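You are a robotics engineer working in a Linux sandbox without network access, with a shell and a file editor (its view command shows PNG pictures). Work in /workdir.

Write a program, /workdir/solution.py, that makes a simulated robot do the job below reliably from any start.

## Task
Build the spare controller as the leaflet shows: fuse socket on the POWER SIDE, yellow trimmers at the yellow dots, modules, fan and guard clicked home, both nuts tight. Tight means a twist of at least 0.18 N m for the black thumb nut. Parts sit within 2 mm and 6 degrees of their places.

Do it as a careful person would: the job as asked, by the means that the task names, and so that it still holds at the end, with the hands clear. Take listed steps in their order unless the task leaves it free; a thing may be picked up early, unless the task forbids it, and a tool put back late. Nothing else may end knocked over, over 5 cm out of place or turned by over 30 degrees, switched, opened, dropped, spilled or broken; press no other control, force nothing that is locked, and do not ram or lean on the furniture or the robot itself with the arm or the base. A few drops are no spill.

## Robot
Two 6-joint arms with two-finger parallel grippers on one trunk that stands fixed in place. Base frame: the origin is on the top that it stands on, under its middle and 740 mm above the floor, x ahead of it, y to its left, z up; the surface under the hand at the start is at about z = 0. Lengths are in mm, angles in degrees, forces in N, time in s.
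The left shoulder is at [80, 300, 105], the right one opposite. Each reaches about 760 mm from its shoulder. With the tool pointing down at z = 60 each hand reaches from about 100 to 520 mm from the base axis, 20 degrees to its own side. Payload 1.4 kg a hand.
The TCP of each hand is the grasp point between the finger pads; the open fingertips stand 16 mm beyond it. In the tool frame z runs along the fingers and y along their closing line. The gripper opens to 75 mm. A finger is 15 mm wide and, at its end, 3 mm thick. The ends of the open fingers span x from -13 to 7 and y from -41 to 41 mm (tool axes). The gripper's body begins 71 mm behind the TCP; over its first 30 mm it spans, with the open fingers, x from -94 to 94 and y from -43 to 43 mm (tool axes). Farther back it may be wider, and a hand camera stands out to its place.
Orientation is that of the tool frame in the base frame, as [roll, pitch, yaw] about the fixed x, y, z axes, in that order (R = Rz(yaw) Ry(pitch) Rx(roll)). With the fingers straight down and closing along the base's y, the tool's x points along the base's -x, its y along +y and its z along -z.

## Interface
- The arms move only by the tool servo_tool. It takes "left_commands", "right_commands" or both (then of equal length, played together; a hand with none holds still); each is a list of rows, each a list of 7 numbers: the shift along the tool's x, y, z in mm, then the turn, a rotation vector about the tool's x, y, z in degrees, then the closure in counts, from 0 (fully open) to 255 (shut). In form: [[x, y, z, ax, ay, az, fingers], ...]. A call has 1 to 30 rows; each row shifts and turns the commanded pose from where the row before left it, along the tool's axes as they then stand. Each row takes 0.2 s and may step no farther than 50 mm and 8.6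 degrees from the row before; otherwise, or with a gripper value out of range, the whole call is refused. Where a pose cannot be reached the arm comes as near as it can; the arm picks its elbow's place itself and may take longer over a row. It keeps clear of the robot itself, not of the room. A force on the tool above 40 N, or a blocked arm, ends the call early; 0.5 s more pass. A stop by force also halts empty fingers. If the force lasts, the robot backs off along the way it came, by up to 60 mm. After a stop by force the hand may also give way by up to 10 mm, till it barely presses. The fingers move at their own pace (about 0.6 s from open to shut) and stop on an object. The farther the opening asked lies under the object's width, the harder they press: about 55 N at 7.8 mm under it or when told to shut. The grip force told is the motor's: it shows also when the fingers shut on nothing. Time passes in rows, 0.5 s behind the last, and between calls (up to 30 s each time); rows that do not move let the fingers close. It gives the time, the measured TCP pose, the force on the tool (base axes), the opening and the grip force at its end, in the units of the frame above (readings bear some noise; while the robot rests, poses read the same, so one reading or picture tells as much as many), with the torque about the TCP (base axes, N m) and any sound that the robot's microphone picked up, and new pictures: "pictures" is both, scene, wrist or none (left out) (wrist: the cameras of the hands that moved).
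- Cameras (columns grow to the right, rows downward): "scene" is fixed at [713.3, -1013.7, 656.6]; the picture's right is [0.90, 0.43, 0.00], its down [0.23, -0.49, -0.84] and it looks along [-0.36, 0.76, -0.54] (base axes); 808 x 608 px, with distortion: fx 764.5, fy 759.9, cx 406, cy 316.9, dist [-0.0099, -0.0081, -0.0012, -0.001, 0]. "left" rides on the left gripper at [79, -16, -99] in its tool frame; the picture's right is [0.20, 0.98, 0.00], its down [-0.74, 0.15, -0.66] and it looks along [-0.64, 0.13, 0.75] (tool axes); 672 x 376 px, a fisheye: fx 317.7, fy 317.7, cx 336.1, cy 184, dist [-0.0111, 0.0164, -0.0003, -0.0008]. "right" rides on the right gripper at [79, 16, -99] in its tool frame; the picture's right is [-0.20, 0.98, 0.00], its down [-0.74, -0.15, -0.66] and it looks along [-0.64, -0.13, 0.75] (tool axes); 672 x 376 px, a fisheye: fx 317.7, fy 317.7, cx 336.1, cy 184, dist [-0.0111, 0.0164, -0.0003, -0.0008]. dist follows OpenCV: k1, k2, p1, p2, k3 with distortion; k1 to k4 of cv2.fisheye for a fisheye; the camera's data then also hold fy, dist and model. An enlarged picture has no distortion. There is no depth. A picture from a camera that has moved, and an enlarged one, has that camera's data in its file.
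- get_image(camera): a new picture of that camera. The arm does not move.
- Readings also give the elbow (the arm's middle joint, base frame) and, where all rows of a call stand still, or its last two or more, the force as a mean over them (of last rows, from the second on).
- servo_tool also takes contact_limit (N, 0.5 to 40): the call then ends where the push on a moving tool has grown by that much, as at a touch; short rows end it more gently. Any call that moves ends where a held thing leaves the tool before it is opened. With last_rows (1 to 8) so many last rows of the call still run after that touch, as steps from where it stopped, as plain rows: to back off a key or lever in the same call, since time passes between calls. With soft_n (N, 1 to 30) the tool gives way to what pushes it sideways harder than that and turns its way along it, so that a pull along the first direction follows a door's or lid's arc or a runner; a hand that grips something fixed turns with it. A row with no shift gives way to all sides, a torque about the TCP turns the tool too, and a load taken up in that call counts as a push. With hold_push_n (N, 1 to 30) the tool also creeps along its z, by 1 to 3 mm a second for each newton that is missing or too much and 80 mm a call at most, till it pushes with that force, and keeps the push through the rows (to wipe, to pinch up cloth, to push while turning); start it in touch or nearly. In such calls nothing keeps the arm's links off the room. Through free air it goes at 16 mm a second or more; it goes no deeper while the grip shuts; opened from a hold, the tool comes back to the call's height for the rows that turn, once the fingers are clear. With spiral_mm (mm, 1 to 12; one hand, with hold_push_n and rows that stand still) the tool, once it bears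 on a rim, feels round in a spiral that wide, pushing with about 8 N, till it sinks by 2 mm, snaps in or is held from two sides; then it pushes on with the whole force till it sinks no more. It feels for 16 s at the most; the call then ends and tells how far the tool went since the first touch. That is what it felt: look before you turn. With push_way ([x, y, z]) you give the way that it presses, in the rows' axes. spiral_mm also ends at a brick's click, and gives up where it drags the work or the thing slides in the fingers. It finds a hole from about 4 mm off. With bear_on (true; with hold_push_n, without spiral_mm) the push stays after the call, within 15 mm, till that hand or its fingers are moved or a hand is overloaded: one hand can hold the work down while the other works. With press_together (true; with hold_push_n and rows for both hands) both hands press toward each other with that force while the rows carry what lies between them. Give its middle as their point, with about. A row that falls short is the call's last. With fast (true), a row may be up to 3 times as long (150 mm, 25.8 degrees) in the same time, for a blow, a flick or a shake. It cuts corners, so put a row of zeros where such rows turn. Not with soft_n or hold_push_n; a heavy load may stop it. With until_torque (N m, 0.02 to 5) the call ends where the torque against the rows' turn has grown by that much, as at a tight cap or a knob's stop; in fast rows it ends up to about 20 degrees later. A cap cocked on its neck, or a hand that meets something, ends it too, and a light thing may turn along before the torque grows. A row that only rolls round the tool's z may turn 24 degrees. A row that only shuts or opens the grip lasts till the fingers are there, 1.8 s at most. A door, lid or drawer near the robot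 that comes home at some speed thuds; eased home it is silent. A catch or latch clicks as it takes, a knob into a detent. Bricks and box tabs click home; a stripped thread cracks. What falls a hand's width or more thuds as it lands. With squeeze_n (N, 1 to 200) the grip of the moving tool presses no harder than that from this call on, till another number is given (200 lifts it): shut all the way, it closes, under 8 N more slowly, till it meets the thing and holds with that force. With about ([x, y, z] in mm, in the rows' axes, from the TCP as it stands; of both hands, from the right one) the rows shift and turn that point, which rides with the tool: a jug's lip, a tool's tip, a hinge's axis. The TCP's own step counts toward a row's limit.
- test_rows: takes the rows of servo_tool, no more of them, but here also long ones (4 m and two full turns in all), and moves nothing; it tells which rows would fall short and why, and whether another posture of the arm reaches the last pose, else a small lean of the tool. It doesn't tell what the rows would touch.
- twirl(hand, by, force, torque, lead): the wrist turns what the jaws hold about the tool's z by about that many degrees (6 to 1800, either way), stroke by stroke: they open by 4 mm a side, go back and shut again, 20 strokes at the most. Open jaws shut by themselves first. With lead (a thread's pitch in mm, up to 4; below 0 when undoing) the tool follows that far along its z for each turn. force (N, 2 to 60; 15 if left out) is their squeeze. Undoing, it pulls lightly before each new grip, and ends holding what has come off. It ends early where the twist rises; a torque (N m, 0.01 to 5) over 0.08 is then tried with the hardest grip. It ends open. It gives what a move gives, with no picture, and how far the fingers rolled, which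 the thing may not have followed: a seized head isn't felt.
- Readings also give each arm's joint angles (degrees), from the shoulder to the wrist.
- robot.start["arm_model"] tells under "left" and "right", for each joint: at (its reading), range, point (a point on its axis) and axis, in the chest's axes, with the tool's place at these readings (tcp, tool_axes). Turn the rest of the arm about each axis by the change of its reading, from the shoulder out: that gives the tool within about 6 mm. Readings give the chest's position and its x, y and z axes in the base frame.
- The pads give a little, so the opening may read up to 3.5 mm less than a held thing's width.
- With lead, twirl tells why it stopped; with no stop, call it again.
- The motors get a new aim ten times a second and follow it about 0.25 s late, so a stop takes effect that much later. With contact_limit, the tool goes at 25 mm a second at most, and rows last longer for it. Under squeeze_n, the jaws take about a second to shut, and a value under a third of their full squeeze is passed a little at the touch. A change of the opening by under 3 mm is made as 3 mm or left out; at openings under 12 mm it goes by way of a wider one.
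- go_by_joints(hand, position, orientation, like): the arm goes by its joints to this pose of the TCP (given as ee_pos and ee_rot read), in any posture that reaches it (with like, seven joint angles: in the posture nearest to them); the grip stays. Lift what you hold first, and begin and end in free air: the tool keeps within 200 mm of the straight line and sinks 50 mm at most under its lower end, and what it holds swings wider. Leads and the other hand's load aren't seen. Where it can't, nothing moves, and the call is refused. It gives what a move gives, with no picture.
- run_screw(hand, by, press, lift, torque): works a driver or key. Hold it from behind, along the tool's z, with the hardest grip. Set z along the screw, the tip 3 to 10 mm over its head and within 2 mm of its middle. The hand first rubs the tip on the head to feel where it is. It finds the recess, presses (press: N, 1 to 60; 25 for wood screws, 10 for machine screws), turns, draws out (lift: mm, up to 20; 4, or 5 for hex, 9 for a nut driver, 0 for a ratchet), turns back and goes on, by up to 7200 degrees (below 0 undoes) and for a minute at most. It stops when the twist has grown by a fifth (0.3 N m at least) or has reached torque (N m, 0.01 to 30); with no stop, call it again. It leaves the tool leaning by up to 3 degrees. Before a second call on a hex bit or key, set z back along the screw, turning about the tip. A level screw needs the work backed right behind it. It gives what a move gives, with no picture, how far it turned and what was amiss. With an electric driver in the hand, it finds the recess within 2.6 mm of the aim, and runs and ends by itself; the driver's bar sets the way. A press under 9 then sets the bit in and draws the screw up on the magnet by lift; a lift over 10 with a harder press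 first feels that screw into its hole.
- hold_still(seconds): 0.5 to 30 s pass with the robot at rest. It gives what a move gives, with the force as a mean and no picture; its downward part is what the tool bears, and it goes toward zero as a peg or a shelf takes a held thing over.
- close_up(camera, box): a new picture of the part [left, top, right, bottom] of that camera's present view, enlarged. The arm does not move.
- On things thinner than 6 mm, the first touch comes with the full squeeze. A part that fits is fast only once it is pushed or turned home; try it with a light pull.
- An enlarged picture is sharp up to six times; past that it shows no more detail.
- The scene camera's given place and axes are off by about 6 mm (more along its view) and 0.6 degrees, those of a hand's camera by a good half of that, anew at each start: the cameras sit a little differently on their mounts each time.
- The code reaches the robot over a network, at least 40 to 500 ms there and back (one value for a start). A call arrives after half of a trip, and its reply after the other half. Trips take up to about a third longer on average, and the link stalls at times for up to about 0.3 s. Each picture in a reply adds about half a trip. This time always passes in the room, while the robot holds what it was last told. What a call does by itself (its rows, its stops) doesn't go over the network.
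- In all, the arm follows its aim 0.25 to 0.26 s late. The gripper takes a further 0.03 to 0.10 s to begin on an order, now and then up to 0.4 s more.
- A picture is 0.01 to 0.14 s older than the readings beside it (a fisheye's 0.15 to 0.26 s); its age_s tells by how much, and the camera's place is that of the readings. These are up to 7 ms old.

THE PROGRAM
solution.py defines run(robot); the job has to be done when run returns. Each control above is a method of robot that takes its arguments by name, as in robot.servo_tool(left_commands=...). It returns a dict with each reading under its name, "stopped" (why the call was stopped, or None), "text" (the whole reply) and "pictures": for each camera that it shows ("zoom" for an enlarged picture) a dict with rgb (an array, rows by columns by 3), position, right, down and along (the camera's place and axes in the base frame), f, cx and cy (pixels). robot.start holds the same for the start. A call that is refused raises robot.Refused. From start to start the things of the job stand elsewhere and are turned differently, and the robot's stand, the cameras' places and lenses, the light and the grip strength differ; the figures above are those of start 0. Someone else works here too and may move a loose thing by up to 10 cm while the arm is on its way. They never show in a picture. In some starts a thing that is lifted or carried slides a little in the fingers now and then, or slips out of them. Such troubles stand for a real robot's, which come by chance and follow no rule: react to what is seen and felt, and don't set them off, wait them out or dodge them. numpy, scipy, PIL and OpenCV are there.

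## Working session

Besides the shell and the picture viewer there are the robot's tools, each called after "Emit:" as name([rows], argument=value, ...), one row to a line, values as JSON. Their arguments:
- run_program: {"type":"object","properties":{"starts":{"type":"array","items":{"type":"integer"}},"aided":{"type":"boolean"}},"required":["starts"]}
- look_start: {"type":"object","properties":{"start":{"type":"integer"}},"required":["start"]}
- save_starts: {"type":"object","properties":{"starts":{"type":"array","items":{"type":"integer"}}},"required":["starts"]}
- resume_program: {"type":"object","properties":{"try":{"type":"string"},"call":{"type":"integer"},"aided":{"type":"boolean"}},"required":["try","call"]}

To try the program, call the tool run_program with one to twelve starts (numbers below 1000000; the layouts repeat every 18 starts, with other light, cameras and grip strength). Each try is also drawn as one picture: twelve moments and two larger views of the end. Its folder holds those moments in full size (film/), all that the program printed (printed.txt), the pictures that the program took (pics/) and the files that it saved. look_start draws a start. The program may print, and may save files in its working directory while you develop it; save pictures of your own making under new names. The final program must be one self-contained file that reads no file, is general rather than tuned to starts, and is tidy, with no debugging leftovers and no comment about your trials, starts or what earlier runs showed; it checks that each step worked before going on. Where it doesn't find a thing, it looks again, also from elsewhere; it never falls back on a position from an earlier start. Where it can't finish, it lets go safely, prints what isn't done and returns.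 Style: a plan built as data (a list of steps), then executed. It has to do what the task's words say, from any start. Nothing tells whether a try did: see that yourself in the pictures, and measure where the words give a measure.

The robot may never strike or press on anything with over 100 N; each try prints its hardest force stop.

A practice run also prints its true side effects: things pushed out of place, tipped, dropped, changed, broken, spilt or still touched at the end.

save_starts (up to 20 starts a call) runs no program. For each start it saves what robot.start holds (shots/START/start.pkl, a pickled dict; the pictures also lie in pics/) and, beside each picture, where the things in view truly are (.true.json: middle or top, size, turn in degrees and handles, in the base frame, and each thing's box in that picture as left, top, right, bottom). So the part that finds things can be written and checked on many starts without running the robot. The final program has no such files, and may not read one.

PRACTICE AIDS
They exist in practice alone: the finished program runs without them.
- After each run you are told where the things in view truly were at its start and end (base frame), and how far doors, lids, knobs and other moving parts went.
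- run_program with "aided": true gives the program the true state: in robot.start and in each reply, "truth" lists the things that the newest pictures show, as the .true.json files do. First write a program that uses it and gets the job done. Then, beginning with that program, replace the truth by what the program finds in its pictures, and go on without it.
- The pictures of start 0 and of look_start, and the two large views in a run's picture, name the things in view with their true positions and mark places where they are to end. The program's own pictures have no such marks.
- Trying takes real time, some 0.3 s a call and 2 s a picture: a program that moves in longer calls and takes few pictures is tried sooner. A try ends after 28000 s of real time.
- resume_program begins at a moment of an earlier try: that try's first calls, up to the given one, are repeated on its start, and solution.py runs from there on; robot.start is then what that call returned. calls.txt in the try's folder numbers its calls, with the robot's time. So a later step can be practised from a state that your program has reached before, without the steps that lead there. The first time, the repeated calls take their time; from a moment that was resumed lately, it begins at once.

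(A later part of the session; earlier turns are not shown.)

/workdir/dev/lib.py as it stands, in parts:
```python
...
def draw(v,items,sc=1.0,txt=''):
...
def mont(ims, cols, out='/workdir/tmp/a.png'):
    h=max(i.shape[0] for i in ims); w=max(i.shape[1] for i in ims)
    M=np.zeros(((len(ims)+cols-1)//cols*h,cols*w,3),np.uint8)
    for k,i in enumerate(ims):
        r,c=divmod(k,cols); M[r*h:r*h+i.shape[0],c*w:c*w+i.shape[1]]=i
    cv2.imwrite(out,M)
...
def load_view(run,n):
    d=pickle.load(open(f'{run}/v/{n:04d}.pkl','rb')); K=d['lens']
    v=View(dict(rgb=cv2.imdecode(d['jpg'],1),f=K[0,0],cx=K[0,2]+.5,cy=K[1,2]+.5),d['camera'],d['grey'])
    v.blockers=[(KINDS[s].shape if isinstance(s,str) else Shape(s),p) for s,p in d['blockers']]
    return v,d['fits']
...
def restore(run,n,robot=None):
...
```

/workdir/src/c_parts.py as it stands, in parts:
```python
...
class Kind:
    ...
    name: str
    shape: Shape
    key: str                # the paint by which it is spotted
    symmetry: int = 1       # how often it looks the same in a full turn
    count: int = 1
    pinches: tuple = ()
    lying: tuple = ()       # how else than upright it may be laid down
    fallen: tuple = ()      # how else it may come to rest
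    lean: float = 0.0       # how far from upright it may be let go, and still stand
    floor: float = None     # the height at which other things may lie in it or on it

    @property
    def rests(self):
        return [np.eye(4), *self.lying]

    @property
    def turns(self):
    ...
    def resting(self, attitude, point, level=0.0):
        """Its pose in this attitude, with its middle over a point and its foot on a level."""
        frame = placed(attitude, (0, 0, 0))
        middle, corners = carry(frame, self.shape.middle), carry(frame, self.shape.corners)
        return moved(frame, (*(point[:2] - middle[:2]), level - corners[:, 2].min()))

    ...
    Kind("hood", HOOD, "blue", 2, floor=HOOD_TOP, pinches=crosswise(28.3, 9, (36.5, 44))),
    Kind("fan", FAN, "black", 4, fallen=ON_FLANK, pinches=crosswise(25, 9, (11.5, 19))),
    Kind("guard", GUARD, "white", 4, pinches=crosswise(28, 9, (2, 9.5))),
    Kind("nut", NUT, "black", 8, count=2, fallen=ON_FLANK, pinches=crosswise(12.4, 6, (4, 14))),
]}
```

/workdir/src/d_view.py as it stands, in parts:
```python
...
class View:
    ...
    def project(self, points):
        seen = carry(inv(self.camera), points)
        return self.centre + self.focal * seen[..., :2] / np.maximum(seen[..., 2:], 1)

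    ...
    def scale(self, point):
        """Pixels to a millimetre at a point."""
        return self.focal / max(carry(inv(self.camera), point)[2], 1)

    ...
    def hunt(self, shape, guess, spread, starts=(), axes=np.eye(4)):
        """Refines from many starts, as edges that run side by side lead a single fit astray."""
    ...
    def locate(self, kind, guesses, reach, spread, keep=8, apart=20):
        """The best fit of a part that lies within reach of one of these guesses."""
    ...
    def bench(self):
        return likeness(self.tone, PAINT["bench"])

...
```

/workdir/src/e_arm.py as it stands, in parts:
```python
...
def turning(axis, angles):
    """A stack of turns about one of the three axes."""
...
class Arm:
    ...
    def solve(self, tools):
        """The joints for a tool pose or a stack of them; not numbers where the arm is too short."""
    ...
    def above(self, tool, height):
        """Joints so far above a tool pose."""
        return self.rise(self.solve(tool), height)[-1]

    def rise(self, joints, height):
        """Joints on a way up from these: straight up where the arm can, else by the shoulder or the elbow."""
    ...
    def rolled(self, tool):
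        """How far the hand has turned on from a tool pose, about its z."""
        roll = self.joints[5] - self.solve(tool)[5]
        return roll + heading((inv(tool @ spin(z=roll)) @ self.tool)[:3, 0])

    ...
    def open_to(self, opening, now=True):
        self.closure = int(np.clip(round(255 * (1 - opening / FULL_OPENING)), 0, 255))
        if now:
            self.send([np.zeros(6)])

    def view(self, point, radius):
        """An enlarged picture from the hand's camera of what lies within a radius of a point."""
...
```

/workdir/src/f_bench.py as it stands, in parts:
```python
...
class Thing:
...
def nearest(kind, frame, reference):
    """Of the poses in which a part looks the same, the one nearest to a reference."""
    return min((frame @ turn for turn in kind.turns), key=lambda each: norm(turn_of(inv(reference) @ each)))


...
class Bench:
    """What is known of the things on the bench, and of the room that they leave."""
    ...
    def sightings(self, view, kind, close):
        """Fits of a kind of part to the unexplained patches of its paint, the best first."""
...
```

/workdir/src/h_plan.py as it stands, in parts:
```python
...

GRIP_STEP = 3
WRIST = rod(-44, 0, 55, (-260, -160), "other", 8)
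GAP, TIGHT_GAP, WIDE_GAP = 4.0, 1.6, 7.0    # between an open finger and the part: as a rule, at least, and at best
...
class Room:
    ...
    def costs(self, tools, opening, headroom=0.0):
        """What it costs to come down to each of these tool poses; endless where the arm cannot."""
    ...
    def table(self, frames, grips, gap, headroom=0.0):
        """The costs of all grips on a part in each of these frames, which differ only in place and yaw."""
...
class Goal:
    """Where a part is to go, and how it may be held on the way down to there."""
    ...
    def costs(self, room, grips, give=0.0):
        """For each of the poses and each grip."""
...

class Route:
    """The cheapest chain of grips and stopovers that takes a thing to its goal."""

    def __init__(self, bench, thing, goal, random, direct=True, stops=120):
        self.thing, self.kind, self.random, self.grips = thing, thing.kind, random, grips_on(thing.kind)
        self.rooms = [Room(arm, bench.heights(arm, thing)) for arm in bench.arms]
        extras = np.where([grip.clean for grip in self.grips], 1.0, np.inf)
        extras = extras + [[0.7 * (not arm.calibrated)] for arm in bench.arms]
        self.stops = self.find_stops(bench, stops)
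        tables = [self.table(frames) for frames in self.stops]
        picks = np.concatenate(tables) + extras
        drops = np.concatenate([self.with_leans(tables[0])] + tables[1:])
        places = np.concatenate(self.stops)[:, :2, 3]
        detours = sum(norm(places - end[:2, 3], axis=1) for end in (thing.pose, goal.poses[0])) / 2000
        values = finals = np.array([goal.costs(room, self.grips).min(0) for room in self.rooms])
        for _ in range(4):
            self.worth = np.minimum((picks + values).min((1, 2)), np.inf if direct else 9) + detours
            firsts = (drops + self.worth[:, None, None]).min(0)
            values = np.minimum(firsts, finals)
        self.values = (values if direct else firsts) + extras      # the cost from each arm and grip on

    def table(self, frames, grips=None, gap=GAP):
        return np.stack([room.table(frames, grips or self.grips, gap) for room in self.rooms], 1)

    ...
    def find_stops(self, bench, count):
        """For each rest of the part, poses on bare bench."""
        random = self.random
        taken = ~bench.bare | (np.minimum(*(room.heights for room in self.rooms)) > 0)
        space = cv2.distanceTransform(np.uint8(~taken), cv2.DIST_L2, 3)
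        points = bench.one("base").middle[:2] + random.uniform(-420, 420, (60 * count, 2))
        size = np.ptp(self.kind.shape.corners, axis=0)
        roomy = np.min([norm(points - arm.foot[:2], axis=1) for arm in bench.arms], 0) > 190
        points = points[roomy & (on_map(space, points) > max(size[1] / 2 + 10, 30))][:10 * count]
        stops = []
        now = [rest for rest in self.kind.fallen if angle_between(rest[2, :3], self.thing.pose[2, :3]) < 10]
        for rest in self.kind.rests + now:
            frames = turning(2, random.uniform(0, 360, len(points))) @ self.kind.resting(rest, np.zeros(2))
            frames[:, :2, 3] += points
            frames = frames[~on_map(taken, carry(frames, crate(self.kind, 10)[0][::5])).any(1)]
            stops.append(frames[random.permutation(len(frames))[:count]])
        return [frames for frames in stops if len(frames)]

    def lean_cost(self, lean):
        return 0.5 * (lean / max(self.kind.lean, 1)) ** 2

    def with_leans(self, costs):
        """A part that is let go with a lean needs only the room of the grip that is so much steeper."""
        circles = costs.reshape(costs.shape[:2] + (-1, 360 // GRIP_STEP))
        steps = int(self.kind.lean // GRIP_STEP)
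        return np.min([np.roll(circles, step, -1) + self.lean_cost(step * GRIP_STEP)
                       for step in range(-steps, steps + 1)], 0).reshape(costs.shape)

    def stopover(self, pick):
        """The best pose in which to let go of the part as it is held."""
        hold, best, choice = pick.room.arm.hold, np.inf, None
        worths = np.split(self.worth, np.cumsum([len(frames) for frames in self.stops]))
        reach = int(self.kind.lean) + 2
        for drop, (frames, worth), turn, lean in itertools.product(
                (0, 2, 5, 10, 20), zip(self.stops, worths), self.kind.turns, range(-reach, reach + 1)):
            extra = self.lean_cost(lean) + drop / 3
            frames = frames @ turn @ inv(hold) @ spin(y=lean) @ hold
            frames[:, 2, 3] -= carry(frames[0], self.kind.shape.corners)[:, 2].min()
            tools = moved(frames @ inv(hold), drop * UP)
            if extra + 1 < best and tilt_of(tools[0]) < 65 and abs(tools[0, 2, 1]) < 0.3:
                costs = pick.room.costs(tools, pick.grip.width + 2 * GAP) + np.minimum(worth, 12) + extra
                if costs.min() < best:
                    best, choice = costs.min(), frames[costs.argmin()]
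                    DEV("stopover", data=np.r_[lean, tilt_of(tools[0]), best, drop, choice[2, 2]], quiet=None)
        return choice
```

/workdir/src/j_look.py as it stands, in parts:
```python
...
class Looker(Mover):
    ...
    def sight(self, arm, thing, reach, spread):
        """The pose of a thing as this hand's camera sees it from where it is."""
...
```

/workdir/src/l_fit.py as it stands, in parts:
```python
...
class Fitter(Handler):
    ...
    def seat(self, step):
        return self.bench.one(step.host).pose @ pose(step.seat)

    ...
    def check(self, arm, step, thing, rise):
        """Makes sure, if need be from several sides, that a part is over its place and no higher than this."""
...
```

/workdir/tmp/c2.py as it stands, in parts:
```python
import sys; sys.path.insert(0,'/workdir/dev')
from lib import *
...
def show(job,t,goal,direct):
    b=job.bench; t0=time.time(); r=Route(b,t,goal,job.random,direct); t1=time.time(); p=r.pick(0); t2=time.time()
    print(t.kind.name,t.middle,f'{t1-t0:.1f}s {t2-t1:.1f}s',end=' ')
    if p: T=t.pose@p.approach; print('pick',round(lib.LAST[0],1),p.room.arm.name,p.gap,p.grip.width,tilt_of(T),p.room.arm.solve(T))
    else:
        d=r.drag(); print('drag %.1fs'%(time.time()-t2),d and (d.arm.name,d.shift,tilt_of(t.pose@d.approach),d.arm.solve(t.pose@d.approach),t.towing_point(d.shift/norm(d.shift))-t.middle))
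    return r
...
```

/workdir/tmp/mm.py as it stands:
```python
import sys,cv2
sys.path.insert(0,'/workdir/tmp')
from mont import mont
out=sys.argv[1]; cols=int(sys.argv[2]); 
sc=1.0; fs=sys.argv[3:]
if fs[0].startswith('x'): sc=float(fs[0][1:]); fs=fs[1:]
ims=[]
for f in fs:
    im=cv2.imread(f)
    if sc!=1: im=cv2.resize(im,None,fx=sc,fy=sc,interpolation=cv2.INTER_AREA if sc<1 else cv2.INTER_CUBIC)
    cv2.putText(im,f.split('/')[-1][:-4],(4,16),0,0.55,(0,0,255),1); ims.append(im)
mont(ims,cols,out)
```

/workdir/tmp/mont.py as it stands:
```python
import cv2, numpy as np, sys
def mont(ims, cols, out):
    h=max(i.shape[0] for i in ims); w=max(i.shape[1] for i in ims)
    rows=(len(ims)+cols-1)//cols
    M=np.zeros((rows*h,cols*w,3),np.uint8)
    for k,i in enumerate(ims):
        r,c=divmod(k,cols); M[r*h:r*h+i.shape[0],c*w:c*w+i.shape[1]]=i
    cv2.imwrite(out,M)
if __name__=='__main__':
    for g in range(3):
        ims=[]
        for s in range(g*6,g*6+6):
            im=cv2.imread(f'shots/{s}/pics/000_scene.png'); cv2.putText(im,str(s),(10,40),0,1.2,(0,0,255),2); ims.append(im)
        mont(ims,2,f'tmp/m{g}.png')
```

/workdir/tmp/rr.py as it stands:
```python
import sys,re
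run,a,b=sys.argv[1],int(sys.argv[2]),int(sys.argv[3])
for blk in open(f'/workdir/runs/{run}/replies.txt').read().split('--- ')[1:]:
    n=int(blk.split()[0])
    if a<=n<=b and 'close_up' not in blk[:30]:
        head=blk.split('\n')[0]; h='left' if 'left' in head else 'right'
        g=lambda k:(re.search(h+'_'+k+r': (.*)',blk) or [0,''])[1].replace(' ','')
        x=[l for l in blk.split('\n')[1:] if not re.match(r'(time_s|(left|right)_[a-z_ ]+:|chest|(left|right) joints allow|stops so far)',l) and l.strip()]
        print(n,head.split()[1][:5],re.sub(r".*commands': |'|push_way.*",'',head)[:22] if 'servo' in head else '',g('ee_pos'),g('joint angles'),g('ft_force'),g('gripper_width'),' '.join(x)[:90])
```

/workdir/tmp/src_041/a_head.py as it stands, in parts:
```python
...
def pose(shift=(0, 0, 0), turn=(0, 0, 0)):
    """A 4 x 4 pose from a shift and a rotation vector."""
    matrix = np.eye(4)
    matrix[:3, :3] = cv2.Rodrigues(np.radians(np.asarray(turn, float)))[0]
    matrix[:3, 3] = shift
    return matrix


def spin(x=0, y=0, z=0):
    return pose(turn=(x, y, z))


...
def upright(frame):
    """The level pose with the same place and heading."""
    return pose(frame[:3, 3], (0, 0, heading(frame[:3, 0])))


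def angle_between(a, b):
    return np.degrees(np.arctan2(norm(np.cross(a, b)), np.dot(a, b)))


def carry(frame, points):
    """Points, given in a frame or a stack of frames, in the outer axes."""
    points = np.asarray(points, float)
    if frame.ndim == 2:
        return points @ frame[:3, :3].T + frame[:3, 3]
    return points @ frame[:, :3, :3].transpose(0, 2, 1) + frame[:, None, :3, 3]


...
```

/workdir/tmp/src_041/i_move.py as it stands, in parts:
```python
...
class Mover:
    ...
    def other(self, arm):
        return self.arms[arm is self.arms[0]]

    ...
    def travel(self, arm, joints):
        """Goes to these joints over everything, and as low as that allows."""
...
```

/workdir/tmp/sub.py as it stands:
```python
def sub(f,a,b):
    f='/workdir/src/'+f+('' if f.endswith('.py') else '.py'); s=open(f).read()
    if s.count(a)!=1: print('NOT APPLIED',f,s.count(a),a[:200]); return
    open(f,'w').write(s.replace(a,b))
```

```bash
cd /workdir; cat > tmp/e3.py <<'E'
from sub import sub
sub('h_plan','''        self.stops = self.find_stops(bench, stops)
        tables = [self.table(frames) for frames in self.stops]
        picks = np.concatenate(tables) + extras
        drops = np.concatenate([self.with_leans(tables[0])] + tables[1:])
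''','''        self.stops, self.leans = zip(*self.find_stops(bench, stops))
        tables = [self.table(frames) for frames in self.stops]
        picks = np.concatenate(tables) + extras
        drops = np.concatenate([with_leans(table, lean) for table, lean in zip(tables, self.leans)])
''')
sub('h_plan','''        """For each rest of the part, poses on bare bench."""''','''        """For each rest of the part: poses on bare bench, and with what lean it may be let go in them."""''')
sub('h_plan','''        stops = []
        now = [rest for rest in self.kind.fallen if angle_between(rest[2, :3], self.thing.pose[2, :3]) < 10]
        for rest in self.kind.rests + now:
            frames = turning''','''        rests = [(np.eye(4), self.kind.lean)] + [(rest, LYING_LEAN) for rest in self.kind.lying]
        rests += [(rest, 0) for rest in self.kind.fallen if angle_between(rest[2, :3], self.thing.pose[2, :3]) < 10]
        for rest, lean in rests:
            frames = turning''')
sub('h_plan','''            stops.append(frames[random.permutation(len(frames))[:count]])
        return [frames for frames in stops if len(frames)]

    def lean_cost(self, lean):
        return 0.5 * (lean / max(self.kind.lean, 1)) ** 2

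    def with_leans(self, costs):
        """A part that is let go with a lean needs only the room of the grip that is so much steeper."""
        circles = costs.reshape(costs.shape[:2] + (-1, 360 // GRIP_STEP))
        steps = int(self.kind.lean // GRIP_STEP)
        return np.min([np.roll(circles, step, -1) + self.lean_cost(step * GRIP_STEP)
                       for step in range(-steps, steps + 1)], 0).reshape(costs.shape)
''','''            if len(frames):
                yield frames[random.permutation(len(frames))[:count]], lean
''')
sub('h_plan','''        reach = int(self.kind.lean) + 2
        for drop, (frames, worth), turn, lean in itertools.product(
                (0, 2, 5, 10, 20), zip(self.stops, worths), self.kind.turns, range(-reach, reach + 1)):
            extra = self.lean_cost(lean) + drop / 3
''','''        options = [(frames, worth, lean, lean_cost(lean, most))
                   for frames, worth, most in zip(self.stops, worths, self.leans)
                   for lean in sorted(range(-most - 2, most + 3), key=abs)]
        for drop, (frames, worth, lean, extra), turn in itertools.product((0, 2, 5, 10, 20), options, self.kind.turns):
            extra += drop / 3
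''')
sub('h_plan','''class Route:
''','''def lean_cost(lean, most):
    return 0.5 * (lean / max(most, 1)) ** 2


def with_leans(costs, most):
    """A part that is let go with a lean needs only the room of the grip that is so much steeper."""
    circles, steps = costs.reshape(costs.shape[:2] + (-1, 360 // GRIP_STEP)), most // GRIP_STEP
    return np.min([np.roll(circles, step, -1) + lean_cost(step * GRIP_STEP, most)
                   for step in range(-steps, steps + 1)], 0).reshape(costs.shape)


class Route:
''')
sub('h_plan','GRIP_STEP = 3\n','GRIP_STEP, LYING_LEAN = 3, 18\n')
sub('c_parts','lean: float = 0.0       #','lean: int = 0           #')
sub('c_parts','count=2, fallen=ON_FLANK,','count=2, fallen=ON_FLANK, lean=9,')
sub('c_parts','4, fallen=ON_FLANK,','4, fallen=ON_FLANK, lean=15,')
E
cd tmp; python e3.py; cd ..; cat > tmp/c3.py <<'E'
from c2 import *
job=restore('041_start23',1090); b=job.bench
for st in (PLAN[5],PLAN[6],PLAN[7],PLAN[8],PLAN[10],PLAN[12]):
    k=KINDS[st.part]; seat=b.one('base').pose@pose((*st.seat[:2],40)); goal=Goal([seat@u for u in k.turns],st.headroom,st.tilt)
    for rest in [*k.rests,*k.fallen]:
        t=Thing(k,k.resting(spin(z=50)@rest,np.array([150,34.])),1.5); b.things.append(t); print(rest[2,:3],end=' '); show(job,t,goal,True); b.things.remove(t)
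E
python tmp/c3.py
```

```text
[0. 0. 1.] driver [150.    34.    12.05] 5.2s 0.2s pick 1.2 right 8.0 14.0 5.9999999999999645 [ 79.02  21.11 100.63  55.34  -5.24 -60.84]
[-1.    0.   -0.07] driver [150.    34.     8.01] 4.8s 3.9s pick 3.7 left 8.0 24.1 3.9999999999998583 [-65.38  12.93 114.93  50.43   3.61 -25.43]
[ 1.    0.   -0.07] driver [150.    34.     8.01] 4.8s 3.6s pick 3.6 right 8.0 22.0 0.9999999999995357 [72.19 28.17 93.43 57.48  0.38 22.19]
[ 0.    1.   -0.07] driver [150.    34.    10.95] 5.7s 1.3s pick 2.8 right 8.0 14.0 48.99999999999998 [ 55.94  14.46 118.25  40.5  -48.65 -80.98]
[-0.   -1.   -0.07] driver [150.    34.    10.95] 6.7s 2.0s pick 3.2 left 8.0 14.0 45.99999999999999 [-87.17 -17.28 152.66   9.48 -31.84 -36.85]
[ 0.  0. -1.] driver [150.    34.    12.05] 7.0s 3.6s pick 4.0 left 8.0 22.0 48.000000000000036 [-49.87  -1.52 136.07  34.67  47.07  75.43]
[0. 0. 1.] radio [150.    34.    10.05] 3.9s 0.2s pick 1.0 right 8.0 12.4 0.0 [72.14 27.96 91.36 60.67  0.   22.14]
[0. 1. 0.] radio [150.  34.   8.] 3.7s 1.5s pick 2.4 right 8.0 18.0 48.00000000000001 [ 55.83  14.81 118.44  40.31 -47.67 -81.33]
[-1.  0.  0.] radio [150.   34.   12.5] 5.1s 2.6s pick 3.5 right 8.0 12.4 3.0000000000000444 [71.13 33.11 85.64 64.05 -1.08 21.11]
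[ 0.  0. -1.] radio [150.    34.    10.05] 4.9s 3.6s pick 4.3 right 8.0 25.0 47.999999999999986 [ 57.55  14.53 118.74  38.43 -47.45 -78.8 ]
[0. 0. 1.] terminal block [150.   34.   11.1] 2.4s 0.1s pick 1.0 left 8.0 22.0 0.0 [-67.15  14.35 111.16  54.49  -0.   -27.15]
[0. 1. 0.] terminal block [150.   34.    6.5] 2.1s 0.9s pick 2.4 right 8.0 22.0 48.00000000000001 [ 56.67  14.81 118.75  39.1  -47.57 -80.09]
[-1.  0.  0.] terminal block [150.  34.  11.] 3.1s 1.2s pick 2.5 left 8.0 13.0 47.99999999999999 [-48.85  -1.06 136.25  35.12  47.25  76.91]
[ 0.  0. -1.] terminal block [150.   34.   11.1] 3.1s 2.4s pick 4.1 right 8.0 22.0 47.999999999999986 [ 57.37  14.76 118.92  38.21 -47.48 -79.06]
[0. 0. 1.] fuse [150.    34.    10.35] 2.7s 0.1s pick 1.0 left 8.0 19.0 0.0 [-67.15  14.39 111.23  54.38  -0.   -27.15]
[0. 1. 0.] fuse [150.   34.    3.5] 2.7s 1.2s pick 2.7 right 8.0 19.0 48.00000000000001 [ 56.62  14.96 118.89  38.85 -47.58 -80.16]
[-1.  0.  0.] fuse [150.   34.    9.5] 4.2s 2.5s pick 4.0 left 8.0 7.0 18.000000000000007 [ -50.09    0.7   134.04   41.99   17.71 -100.6 ]
[ 0.  0. -1.] fuse [150.    34.    10.35] 3.9s 2.5s pick 4.6 right 8.0 19.0 47.999999999999986 [ 57.06  14.85 118.92  38.45 -47.52 -79.51]
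[0. 0. 1.] fan [150.    34.     9.61] 1.9s 0.2s pick 1.0 left 8.0 50.0 0.0 [-67.15  14.31 111.09  54.6   -0.   -27.15]
[0. 1. 0.] fan [150.  34.  25.] 2.1s 0.4s pick 2.3 right 8.0 50.0 53.99999999999999 [ 53.55  14.88 118.06  42.19 -53.85 -83.97]
[0. 0. 1.] nut [150.    34.     7.42] 2.1s 0.1s pick 1.0 left 8.0 24.8 0.0 [-67.15  14.94 112.13  52.94  -0.   -27.15]
[0. 1. 0.] nut [150.    34.    12.58] 2.4s 1.0s pick 2.9 right 8.0 24.8 48.00000000000001 [ 57.27  14.29 118.39  39.32 -47.49 -79.21]
```

```bash
cd /workdir; cat > tmp/g3.py <<'E'
import sys; sys.path.insert(0,'/workdir/dev')
from lib import *
job=restore('041_start23',1090); b=Bench(job.arms); ims=[]
for run,n,name in [(23,1017,'fuse'),(23,1054,'fuse'),(23,1205,'fuse'),(23,1238,'fuse'),(23,1063,'fuse'),(23,1214,'fuse'),(19,661,'fuse'),(19,664,'fuse'),(25,678,'fuse'),(25,681,'fuse'),(40,655,'fuse'),(40,658,'fuse'),(20,509,'radio'),(20,512,'radio'),(40,406,'radio'),(40,409,'radio'),(27,931,'nut'),(27,934,'nut')]:
    v,f=load_view(f'/workdir/runs/041_start{run}',n); k=KINDS[name]
    v.blockers=[(s,p) for s,p in v.blockers if s is not k.shape]
    t0=time.time(); fits=b.sightings(v,k,True)
    if not fits: print(run,n,'none'); continue
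    fit=fits[0]; h=v.hunt(k.shape,fit.pose,(10,10,6,2,2,4))
    print(run,n,f'{fit.edges:.2f}x{fit.paints:.2f} {h.edges:.2f}x{h.paints:.2f}',fit.pose[2,:3],[p[2,:3] for s,p in f if s==name],round(time.time()-t0,1))
    im=draw(v,[(k.shape,fit.pose,(0,255,255))],1); c=v.project(carry(fit.pose,k.shape.middle)).astype(int); r=int(v.scale(fit.pose[:3,3])*24)
    im=cv2.resize(cv2.getRectSubPix(im,(2*r,2*r),tuple(map(float,c))),(300,300),interpolation=cv2.INTER_CUBIC); cv2.putText(im,f'{run} {n}',(3,14),0,.5,(255,255,255)); ims.append(im)
mont(ims,6)
E
python tmp/g3.py
```

```text
23 1017 0.79x1.00 0.82x1.00 [0. 1. 0.] [array([ 0.01, -0.08, -1.  ])] 1.7
23 1054 0.70x1.00 0.70x1.00 [ 0.  1. -0.] [array([-0.01, -0.22,  0.98])] 1.8
23 1205 0.85x0.95 0.84x0.95 [-0.01  0.03 -1.  ] [array([-0.,  0.,  1.])] 1.1
23 1238 0.91x0.93 0.91x0.94 [-0.  0. -1.] [array([-0.,  0., -1.])] 1.0
23 1063 0.93x0.93 0.79x0.92 [-0.  1. -0.] [array([-0.  , -0.26,  0.96])] 3.2
23 1214 0.78x0.92 0.79x0.92 [-0. -0. -1.] [array([ 0.02, -0.01,  1.  ])] 3.4
19 661 0.78x1.00 0.78x1.00 [0. 1. 0.] [array([-0.15,  0.98,  0.11])] 1.7
19 664 0.87x0.91 0.87x0.91 [0.01 1.   0.01] [array([-0.14,  0.99,  0.1 ])] 1.5
25 678 0.71x0.93 0.69x0.93 [ 0.11  0.88 -0.46] [array([ 0.13,  0.87, -0.47])] 2.6
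25 681 0.89x0.96 0.88x0.96 [0. 1. 0.] [array([ 0.13,  0.87, -0.48])] 1.5
40 655 0.66x0.88 0.75x0.84 [0. 0. 1.] [array([-0.01, -0.21,  0.98])] 2.7
40 658 0.81x0.84 0.85x0.85 [0. 0. 1.] [array([-0.01, -0.19,  0.98])] 3.0
20 509 0.72x0.95 0.71x0.95 [-0.86 -0.5   0.08] [array([-0.83, -0.55,  0.08])] 3.1
20 512 0.74x0.57 0.74x0.57 [-0.    1.    0.01] [array([-0.84, -0.54,  0.08])] 3.8
40 406 0.73x0.92 0.71x0.92 [0.03 1.   0.02] [array([-0.93, -0.35,  0.15])] 2.0
40 409 0.71x0.46 0.71x0.46 [ 0.    1.   -0.01] [array([-0.93, -0.35,  0.14])] 3.3
27 931 0.69x0.86 0.70x0.84 [ 0.  1. -0.] [array([-0.,  0.,  1.])] 1.8
27 934 0.68x0.72 0.66x0.72 [-0.  1.  0.] [] 2.2
```

View /workdir/tmp/a.png

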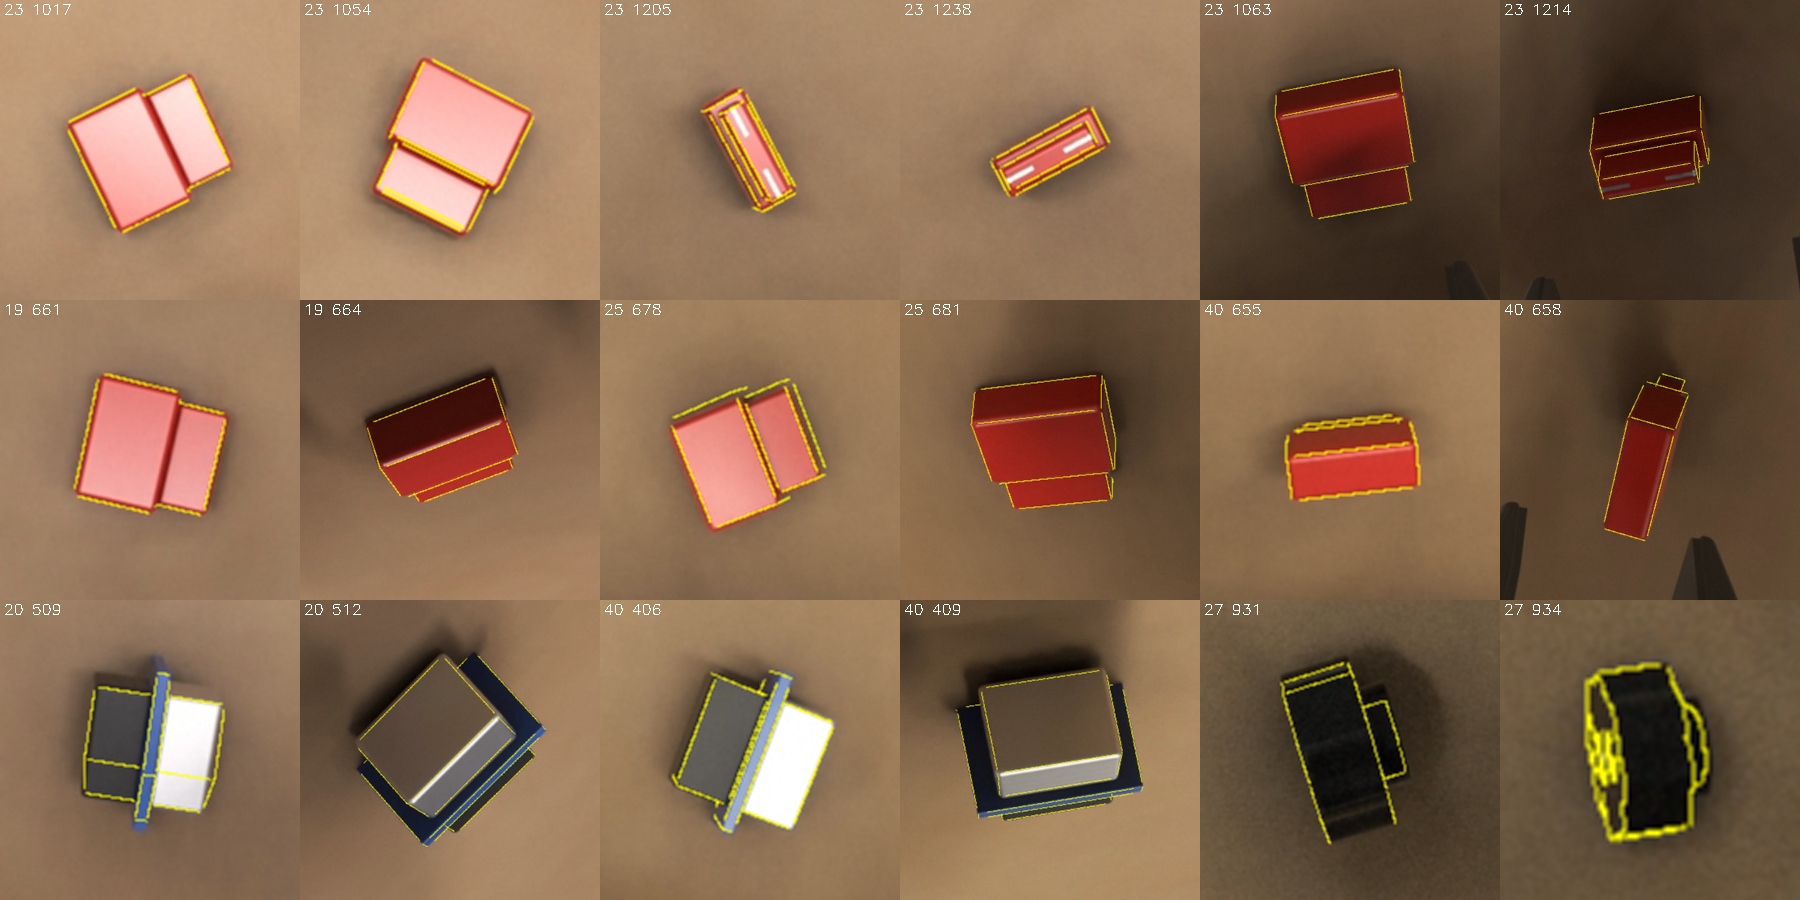

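```bash
cd /workdir; cat > tmp/e4.py <<'E'
from sub import sub
sub('c_parts','rod(0, 0, 6, (0, 3.9), "any", 8), dot(0, 0, 4.3','rod(0, 0, 8.2, (0, 3.9), "black"), dot(0, 0, 4.3')
sub('j_look','''                other = view.hunt(shape, other.pose, spread)
''','')
sub('f_bench','''                fit = max(fit, view.locate(kind, guesses, 0.8 * radius, (10, 10, 4, 12, 12, 15), keep=10),
                          key=lambda each: each.score)
''','''                leaning = view.locate(kind, guesses, 0.8 * radius, (10, 10, 4, 12, 12, 15), keep=10)
                fit = leaning if leaning.score > fit.score + 0.05 else fit
''')
E
cd tmp; python e4.py; cd ..; grep -v -E ' lag |spot |  >' runs/041_start25/log.txt | awk '$1>1125 && $1<1335' | grep -v -E 'sight hood|hold nut' | cut -c1-120; grep -E 'CHECK fuse|pushed|poked' runs/041_start20/log.txt | tail -3;  grep -E 'heard' runs/041_start20/log.txt | cut -c1-80 | tail -5
```

```text
1127 survey 0.00x0.00/0.00 [ 531.1 -206.     7.4]
1127 route nut right  [   1.1    4.    24.8    0.   543.3 -220.1    7.4]
1130 sight nut 0.84x0.82/1.00 [ 0.3  -1.98  1.65 -1.76 -0.3  -0.28]
1133 at grip  [ 0.94 -0.29  0.89 -0.07 -0.07 -0.05  1.71  0.03]
1135 shut  [24.  24.8 -0.8 -0.2 -2.5 -0.   0.2 -0.1]
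1137 CHECKPOINT nut 2 held  [wall 2866 cpu 670] t=2509
1141 line up  [-3.5 -3.7 29.4  0.4  0.5  0.4]
1144 line up  [ 0.32 -0.02 18.91 -0.21  0.16 -0.45]
1148 before  [ 0.05 -0.18 18.32  0.09  0.05  0.05]
1149 enter  [-1.35  0.2  15.77  0.    0.55 -0.05  1.7   0.3   4.4 ]
1152 before  [-0.35  0.52 19.44  0.08 -0.15 -0.05]
1153 enter  [-1.26  0.33 15.57 -0.4   0.57 -0.16  1.1  -0.9   6.2 ]
1157 before  [ 0.1 -0.8 20.  -0.2  0.2  0. ]
1158 enter  [-0.34 -0.37 15.8   0.09  0.25  0.05  2.   -0.7   5.7 ]
1162 before  [ 0.46  0.51 19.22  0.08  0.05  0.05]
1163 enter  [ 1.02 -0.14 15.62 -0.52  0.07  0.04  0.6  -1.7   4.2 ]
1165 before  [-1.06 -0.05 19.34 -0.12 -0.15 -0.25]
1166 enter  [-1.17  0.45 15.49 -0.1   0.36 -0.05  1.7  -1.1   5.8 ]
1170 before  [ 0.86 -0.55 19.22  0.19  0.04 -0.05]
1171 enter  [-0.04 -0.08 15.8   0.09  0.25  0.05  1.9  -0.5   5.  ]
1174 before  [-0.27  0.87 19.41 -0.01  0.15 -0.05]
1175 enter  [ 0.28  0.42 15.63 -0.12 -0.04 -0.05  1.4   0.    6.5 ]
1176 spiral  [-0.54 -2.57  4.4  -0.4   0.26 -0.05  0.3   0.2   0.8 ]
1179 touch  [ 8.    0.41  0.74  4.01  0.31 -0.16 -0.05 -2.6   0.7  -1.1 ]
1182 CHECKPOINT nut 2 offered  [wall 2931 cpu 672] t=2581
1183 sight nut 0.84x0.79/1.00 [-0.44  0.35  0.9   1.13  0.43 -0.14]
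1184 CHECK nut 2  [-1.07 -0.85  4.49 -1.37 -0.22 -0.17]
1188 sight nut 0.79x0.83/1.00 [ 2.53  0.63  0.32 -1.23  0.04  0.41]
1192 stroke  [  25.     5.     2.2    0.3    1.1  100.4   24.   431.6 -227.5   56.7]
1196 sight nut 0.84x0.85/1.00 [ 0.48 -0.86 -0.51 -0.83 -0.28  0.07]
1199 stroke  [  30.     1.     1.4   -0.2    0.9   99.4   24.   432.1 -228.4   55.8]
1202 sight nut 0.80x0.82/1.00 [-0.21  1.27  0.24 -0.73  0.16  0.19]
1206 stroke  [  25.     6.     2.2    1.2    2.5  106.8   24.   431.9 -227.1   55.5]
1210 sight nut 0.78x0.85/1.00 [-0.07 -0.42 -0.1  -0.69 -0.25  0.  ]
1214 stroke  [  30.     8.     2.3    0.8    0.8  105.9   24.   431.8 -227.5   54.9]
1218 sight nut 0.76x0.86/1.00 [ 0.34 -0.77  0.16 -0.76 -0.18  0.26]
1222 stroke  [  30.     5.     2.     1.6    0.9  104.7   24.   432.1 -228.3   54.6]
1226 sight nut 0.77x0.85/1.00 [-0.15 -0.45 -0.13 -0.76 -0.   -0.33]
1230 stroke  [  30.     6.     1.     0.5    0.2  103.7   24.   432.  -228.7   53.9]
1234 sight nut 0.76x0.84/1.00 [ 0.17 -0.03  0.53 -0.18 -0.1  -0.02]
1238 stroke  [  30.     3.     1.9    2.     1.4  102.8   24.   432.1 -228.8   53.9]
1242 sight nut 0.79x0.85/1.00 [ 0.05  0.24 -0.21 -0.78 -0.54  0.06]
1246 stroke  [  30.     4.     0.     1.2    0.7  101.2   24.   432.2 -228.5   53.2]
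1250 sight nut 0.78x0.85/1.00 [-0.2   0.09 -0.13 -0.74 -0.17  2.02]
1254 stroke  [  30.     4.     0.     0.5    0.2   97.6   24.   432.  -228.4   52.5]
1257 sight nut 0.80x0.84/1.00 [-0.2 -2.1  0.4 -1.   0.4 22.8]
1261 stroke  [  23.     4.     1.5    2.5    0.8  111.1   24.2  431.8 -230.5   52.4]
1265 sight nut 0.74x0.83/1.00 [-0.25 -0.99  0.55 -0.71  0.05  2.13]
1268 TROUBLE nut 2  the fingers missed the nut @ persist>fit>screw><genexpr>>stroke
1273 sight nut 0.44x0.84/1.00 [ 0.79  1.97  1.88 -0.13  0.14 -1.52]
1276 sight nut 0.42x0.82/1.00 [ 0.47  1.7   1.9  -1.14  0.6  -2.42]
1279 sight nut 0.43x0.82/1.00 [ 0.78  1.35  2.51 -0.09  0.04 -0.66]
1279 TROUBLE nut 2  the nut does not sit in its place @ persist>fit>screw>check
1286 survey 0.00x0.00/0.00 [ 431.5 -231.5   59.9]
1286 route nut right  [   1.5    4.    24.8    0.   431.8 -227.9   57.6]
1289 sight nut 0.78x0.85/1.00 [ 0.28 -0.82  1.8  -1.4   0.21  0.05]
1294 at grip  [ 0.35  0.27 -2.17 -0.05  0.28  0.06  1.34  0.02]
1296 shut  [24.  24.8  0.4  0.4  1.   0.1 -0.2  0.1]
1298 CHECKPOINT nut 2 held  [wall 3210 cpu 726] t=2870
1301 TROUBLE nut 2  the nut has slipped @ persist>fit>offer>enter>look_again>sense_hold
1304 set down  [ 303.9 -249.9    0.     0.     3.1    1.1    0.     1. ]
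1305 TROUBLE nut 2  the right arm was stopped: stopped in row 6 (right hand): the held thing left the tool; the commande
1312 survey  [ 337.5 -248.8    7.6]
1315 survey 0.00x0.00/0.00 [ 337.5 -248.8    7.6]
1318 survey 0.00x0.00/0.00 [ 429.5 -226.4   57.6]
1318 route nut right  [   2.4    4.    24.8    0.1  429.7 -226.9   57.6]
1321 sight nut 0.77x0.79/1.00 [-0.42 -0.66  1.42  0.61 -0.26  0.18]
1323 at grip  [ 0.06 -0.28 -1.16  0.24  0.26 -0.22  0.6   0.  ]
1325 shut  [24.  24.8 -0.1 -0.5  0.6 -0.1  0.2 -0.1]
1327 CHECKPOINT nut 2 held  [wall 3270 cpu 738] t=2921
1331 line up  [-0.1   2.1   3.01  3.06 -2.6  -3.28]
1334 line up  [-1.34  1.05  1.84  1.3  -0.68 -4.96]
873 pushed  [ 0.63  0.22 -1.3  -0.45 -1.76  0.03 18.    1.7  -1.1  14.6 ]
874 pushed  [ 0.5  0.4 -2.2 -1.  -2.9  0.  24.   0.3 -2.5 22.2]
886 poked  [-0.27  0.72 -2.52  1.23 -1.56 -0.2  18.    0.3  -2.   15.3 ]
580    >  servo_tool heard: snap
626    >  servo_tool heard: snap
713    >  servo_tool the right tool went since the first touch: [-0.5, -0.4, -3.
825    >  servo_tool heard: snap
886    >  servo_tool heard: snap
```

```bash
cd /workdir; R=runs/041_start25/v; python tmp/mm.py tmp/a.png 4 x0.6 $R/1250_*.jpg $R/1257_*.jpg $R/1265_*.jpg $R/1273_*.jpg $R/1286_*.jpg $R/1298_*.jpg $R/1301_*.jpg $R/1312_*.jpg; python tmp/rr.py 041_start25 1254 1270 | cut -c1-200; python tmp/rr.py 041_start25 1296 1305 | cut -c1-200;  grep -v -E ' lag |spot |  >' runs/041_start25/log.txt | awk '$1>1334' | grep -v -E 'sight hood|hold nut' | cut -c1-120
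```

```text
1254 servo 30, until_torque: 0.25 [435.7,-227.7,73.0] [3.9,22.9,0.0,89.0,68.2,88.9,100.1] [0.0,0.5,0.2] 24.0 
1255 servo 1} [438.4,-230.2,71.8] [3.9,22.7,0.0,89.5,67.2,89.7,100.8] [1.3,0.0,0.7] 37.8 
1256 servo 26} [443.7,-215.7,75.1] [17.4,27.3,0.0,81.5,67.4,88.0,-67.0] [2.1,3.9,0.6] 37.8 
1258 servo 3} [437.1,-233.6,74.6] [15.0,31.0,0.0,76.5,71.6,90.4,-46.9] [-4.1,-1.3,-1.6] 37.8 
1259 servo 2} [437.7,-233.0,75.4] [15.1,30.9,0.0,76.4,71.5,90.5,-46.5] [1.8,-0.1,-1.0] 37.8 
1260 servo 1} [432.7,-231.1,74.5] [15.3,30.7,0.0,77.0,72.0,90.0,-46.5] [0.3,1.8,0.8] 24.4 
1261 servo 23, until_torque: 0.25 [436.4,-229.4,73.2] [4.1,20.2,0.0,92.7,66.6,89.0,113.6] [1.5,2.5,0.8] 24.2 
1262 servo 1} [437.2,-234.9,72.1] [3.9,20.3,0.0,92.6,66.5,90.4,114.1] [-0.1,-0.5,0.6] 38.1 
1263 servo 30} [448.4,-208.0,75.4] [17.9,24.5,0.0,85.4,64.9,86.0,-84.3] [1.1,5.2,0.4] 37.8 
1264 servo 2} [445.3,-204.5,76.0] [18.1,22.0,0.0,89.0,64.4,84.9,-99.3] [1.4,8.3,0.0] 37.8 
1266 servo 1} [443.8,-204.4,76.1] [18.0,21.5,0.0,89.6,64.4,84.7,-101.6] [2.6,9.2,-0.3] 37.6 
1267 servo 1} [443.8,-204.4,76.0] [18.0,21.5,0.0,89.6,64.4,84.7,-101.6] [1.4,8.0,-0.5] 37.6 
1268 servo 1} [433.6,-212.9,74.1] [17.5,21.4,0.0,90.0,66.8,85.3,-101.6] [-0.2,6.5,0.8] 0.0 
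1269 servo 1} [433.6,-212.9,74.2] [17.5,21.4,0.0,90.0,66.8,85.3,-101.6] [0.7,6.8,0.6] 0.0 
1270 servo 1} [438.8,-209.6,74.9] [17.5,21.4,0.0,90.0,65.5,84.8,-101.8] [0.7,7.0,0.1] 12.8 
1296 servo 1} [433.1,-228.3,69.5] [18.3,25.4,0.0,86.3,68.4,91.8,-82.6] [-1.3,0.3,0.8] 24.0 
1297 servo 6} [432.4,-228.1,72.3] [18.1,28.2,0.0,81.6,73.5,91.3,-82.6] [-8.1,-4.5,-18.7] 24.4 
1299 servo 27} [434.9,-238.8,72.4] [4.5,23.0,0.0,88.2,68.7,94.3,95.7] [3.4,-1.0,-5.5] 20.9 
1300 go_by  [434.5,-240.8,71.2] [4.4,23.1,0.0,88.3,68.6,94.5,95.7] [2.1,-0.9,1.1] 20.9 
1302 servo 1} [434.4,-240.7,71.1] [4.4,23.1,0.0,88.3,68.5,94.5,95.7] [1.5,-0.3,0.5] 20.9 
1303 go_by  [434.3,-241.0,70.9] [4.4,23.1,0.0,88.3,68.6,94.6,95.7] [0.7,0.1,0.4] 20.9 
1304 servo 5} [433.5,-241.8,72.4] [4.4,24.4,0.0,86.1,71.2,95.0,95.8] [-2.6,2.1,-14.4] 20.7 
1305 servo 9} [342.2,-249.8,110.0] [1.9,0.1,0.0,107.8,67.9,90.8,82.0] [0.6,1.4,0.7] 0.0 stopped in row 6 (right hand): the held thing left the tool; the commanded pose is now the
1338 before  [-1.39  0.3   2.12  0.35 -1.3   0.27]
1339 enter  [-2.33 -1.41  1.31  0.26 -0.51  0.42  6.2   1.4   1.2 ]
1341 touch  [ 8.    2.53  0.56  0.47  0.02 -0.87  0.52  0.3  -0.8   0.9 ]
1344 CHECKPOINT nut 2 offered  [wall 3331 cpu 751] t=2960
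1345 sight nut 0.82x0.83/1.00 [-0.05 -0.11  0.65 -0.92  0.19 -1.44]
1346 CHECK nut 2  [-1.39  0.32  1.81  1.17  0.26 -1.18]
1350 sight nut 0.80x0.83/1.00 [-0.71  0.14 -0.35 -0.18  0.54 -0.11]
1354 stroke  [  25.   -11.    -3.    -0.4   -0.6   19.1   24.   431.5 -227.8   52.1]
1356 notch  [31.   0.7 -2.   0.8 21.  24. ]
1357 notch  [52.   5.4  0.2  2.4 27.3 24. ]
1361 sight nut 0.79x0.77/1.00 [-2.02 -1.13  0.12  1.23  0.88  1.13]
1362 CHECK nut 2  [  1.02  -0.48   0.94   0.92  -1.21 -19.39]
1362 CHECKPOINT nut 2 done  [wall 3372 cpu 764] t=2989
1368 END  maxrss 534 MB wall 3378 cpu 764
```

View /workdir/tmp/a.png

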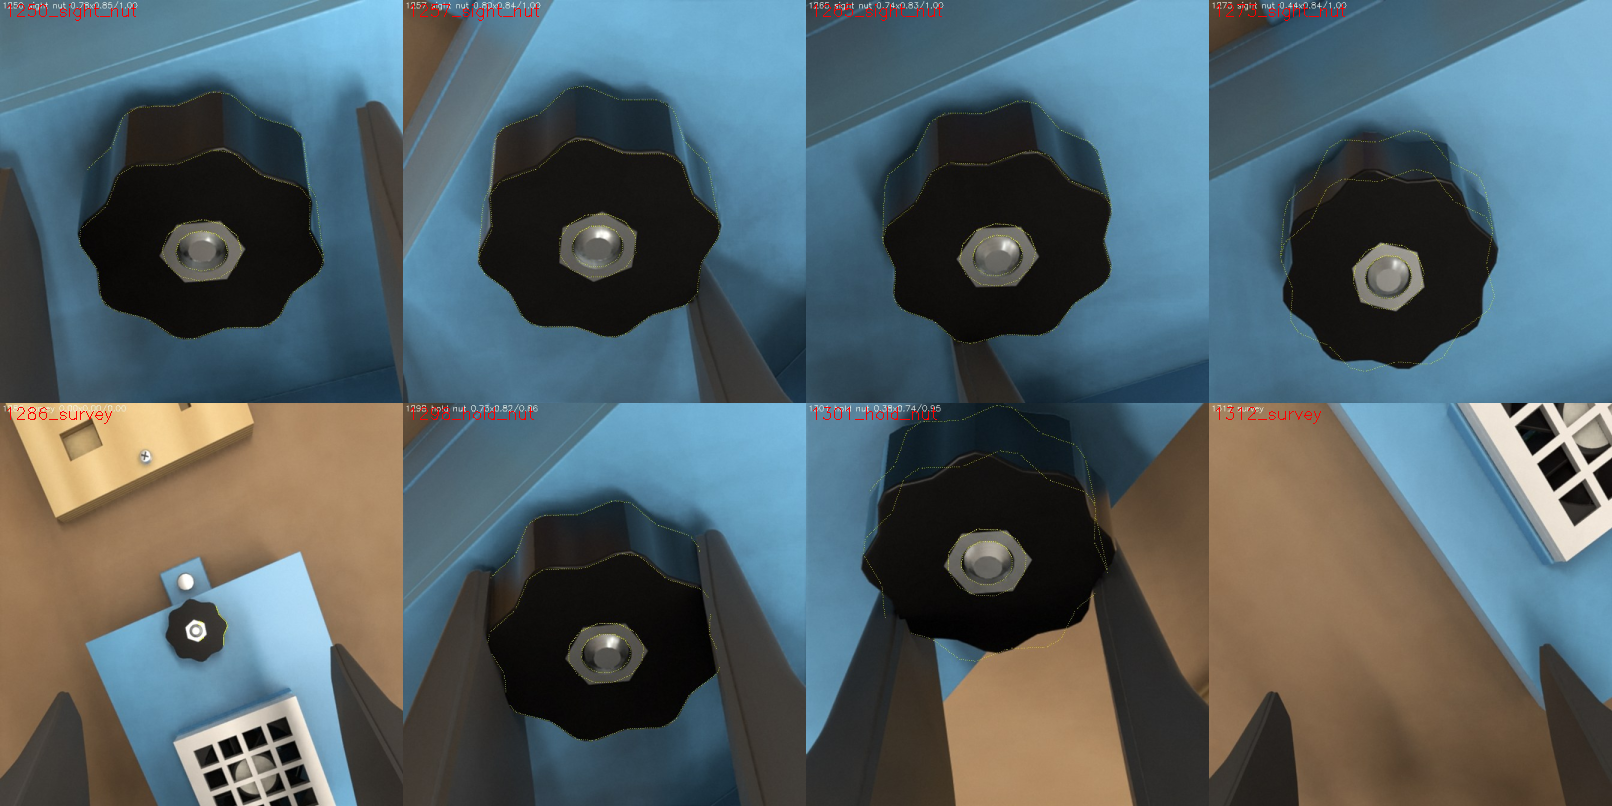

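```bash
cd /workdir; cat > tmp/e5.py <<'E'
from sub import sub
sub('l_fit','''        start = upright(nut.pose) @ grips[0]
        arm.open_to(NUT_OPENING)
        if norm((arm.tool - start)[:3, 3]) < 12:
            back = arm.rolled(start)
            self.go(arm, arm.solve(start @ turning(2, np.linspace(back, 0, 2 + int(abs(back) / WINDING_STEP)))))
        else:
            self.travel(arm, arm.above(start, 20))
        nut.pose = upright(nearest(nut.kind, self.sight(arm, nut, 6, (2, 2, 2, 1, 1, 8)), nut.pose))
        tools = nut.pose @ grips
        self.go(arm, [arm.solve(tools[0])], stride=6)
''','''        arm.open_to(NUT_OPENING)
        self.travel(arm, arm.above(upright(nut.pose) @ grips[0], 18))
        nut.pose = upright(self.sight(arm, nut, 6, (3, 3, 2, 1, 1, 8)))
        tools = nut.pose @ grips
        self.go(arm, arm.rise(arm.solve(tools[0]), 16)[::-1], stride=6)
''')
sub('l_fit','''        self.check(arm, step, nut, step.mouth - 2)
''','''        if not nut.seated:
            self.check(arm, step, nut, step.mouth - 2)
            nut.seated = True
''')
E
cd tmp; python e5.py; cd ..; cat dev/full.py; cmp dev/full.py solution.py
```

```text
import sys; sys.path.insert(0,'/workdir/dev')
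import lib
def run(robot):
    lib.run(lib.Counted(robot))
    lib.DEV('END',data=f'maxrss {__import__("resource").getrusage(0).ru_maxrss//1024} MB wall {lib.time.time()-lib.T0:.0f} cpu {lib.time.process_time():.0f}')
```

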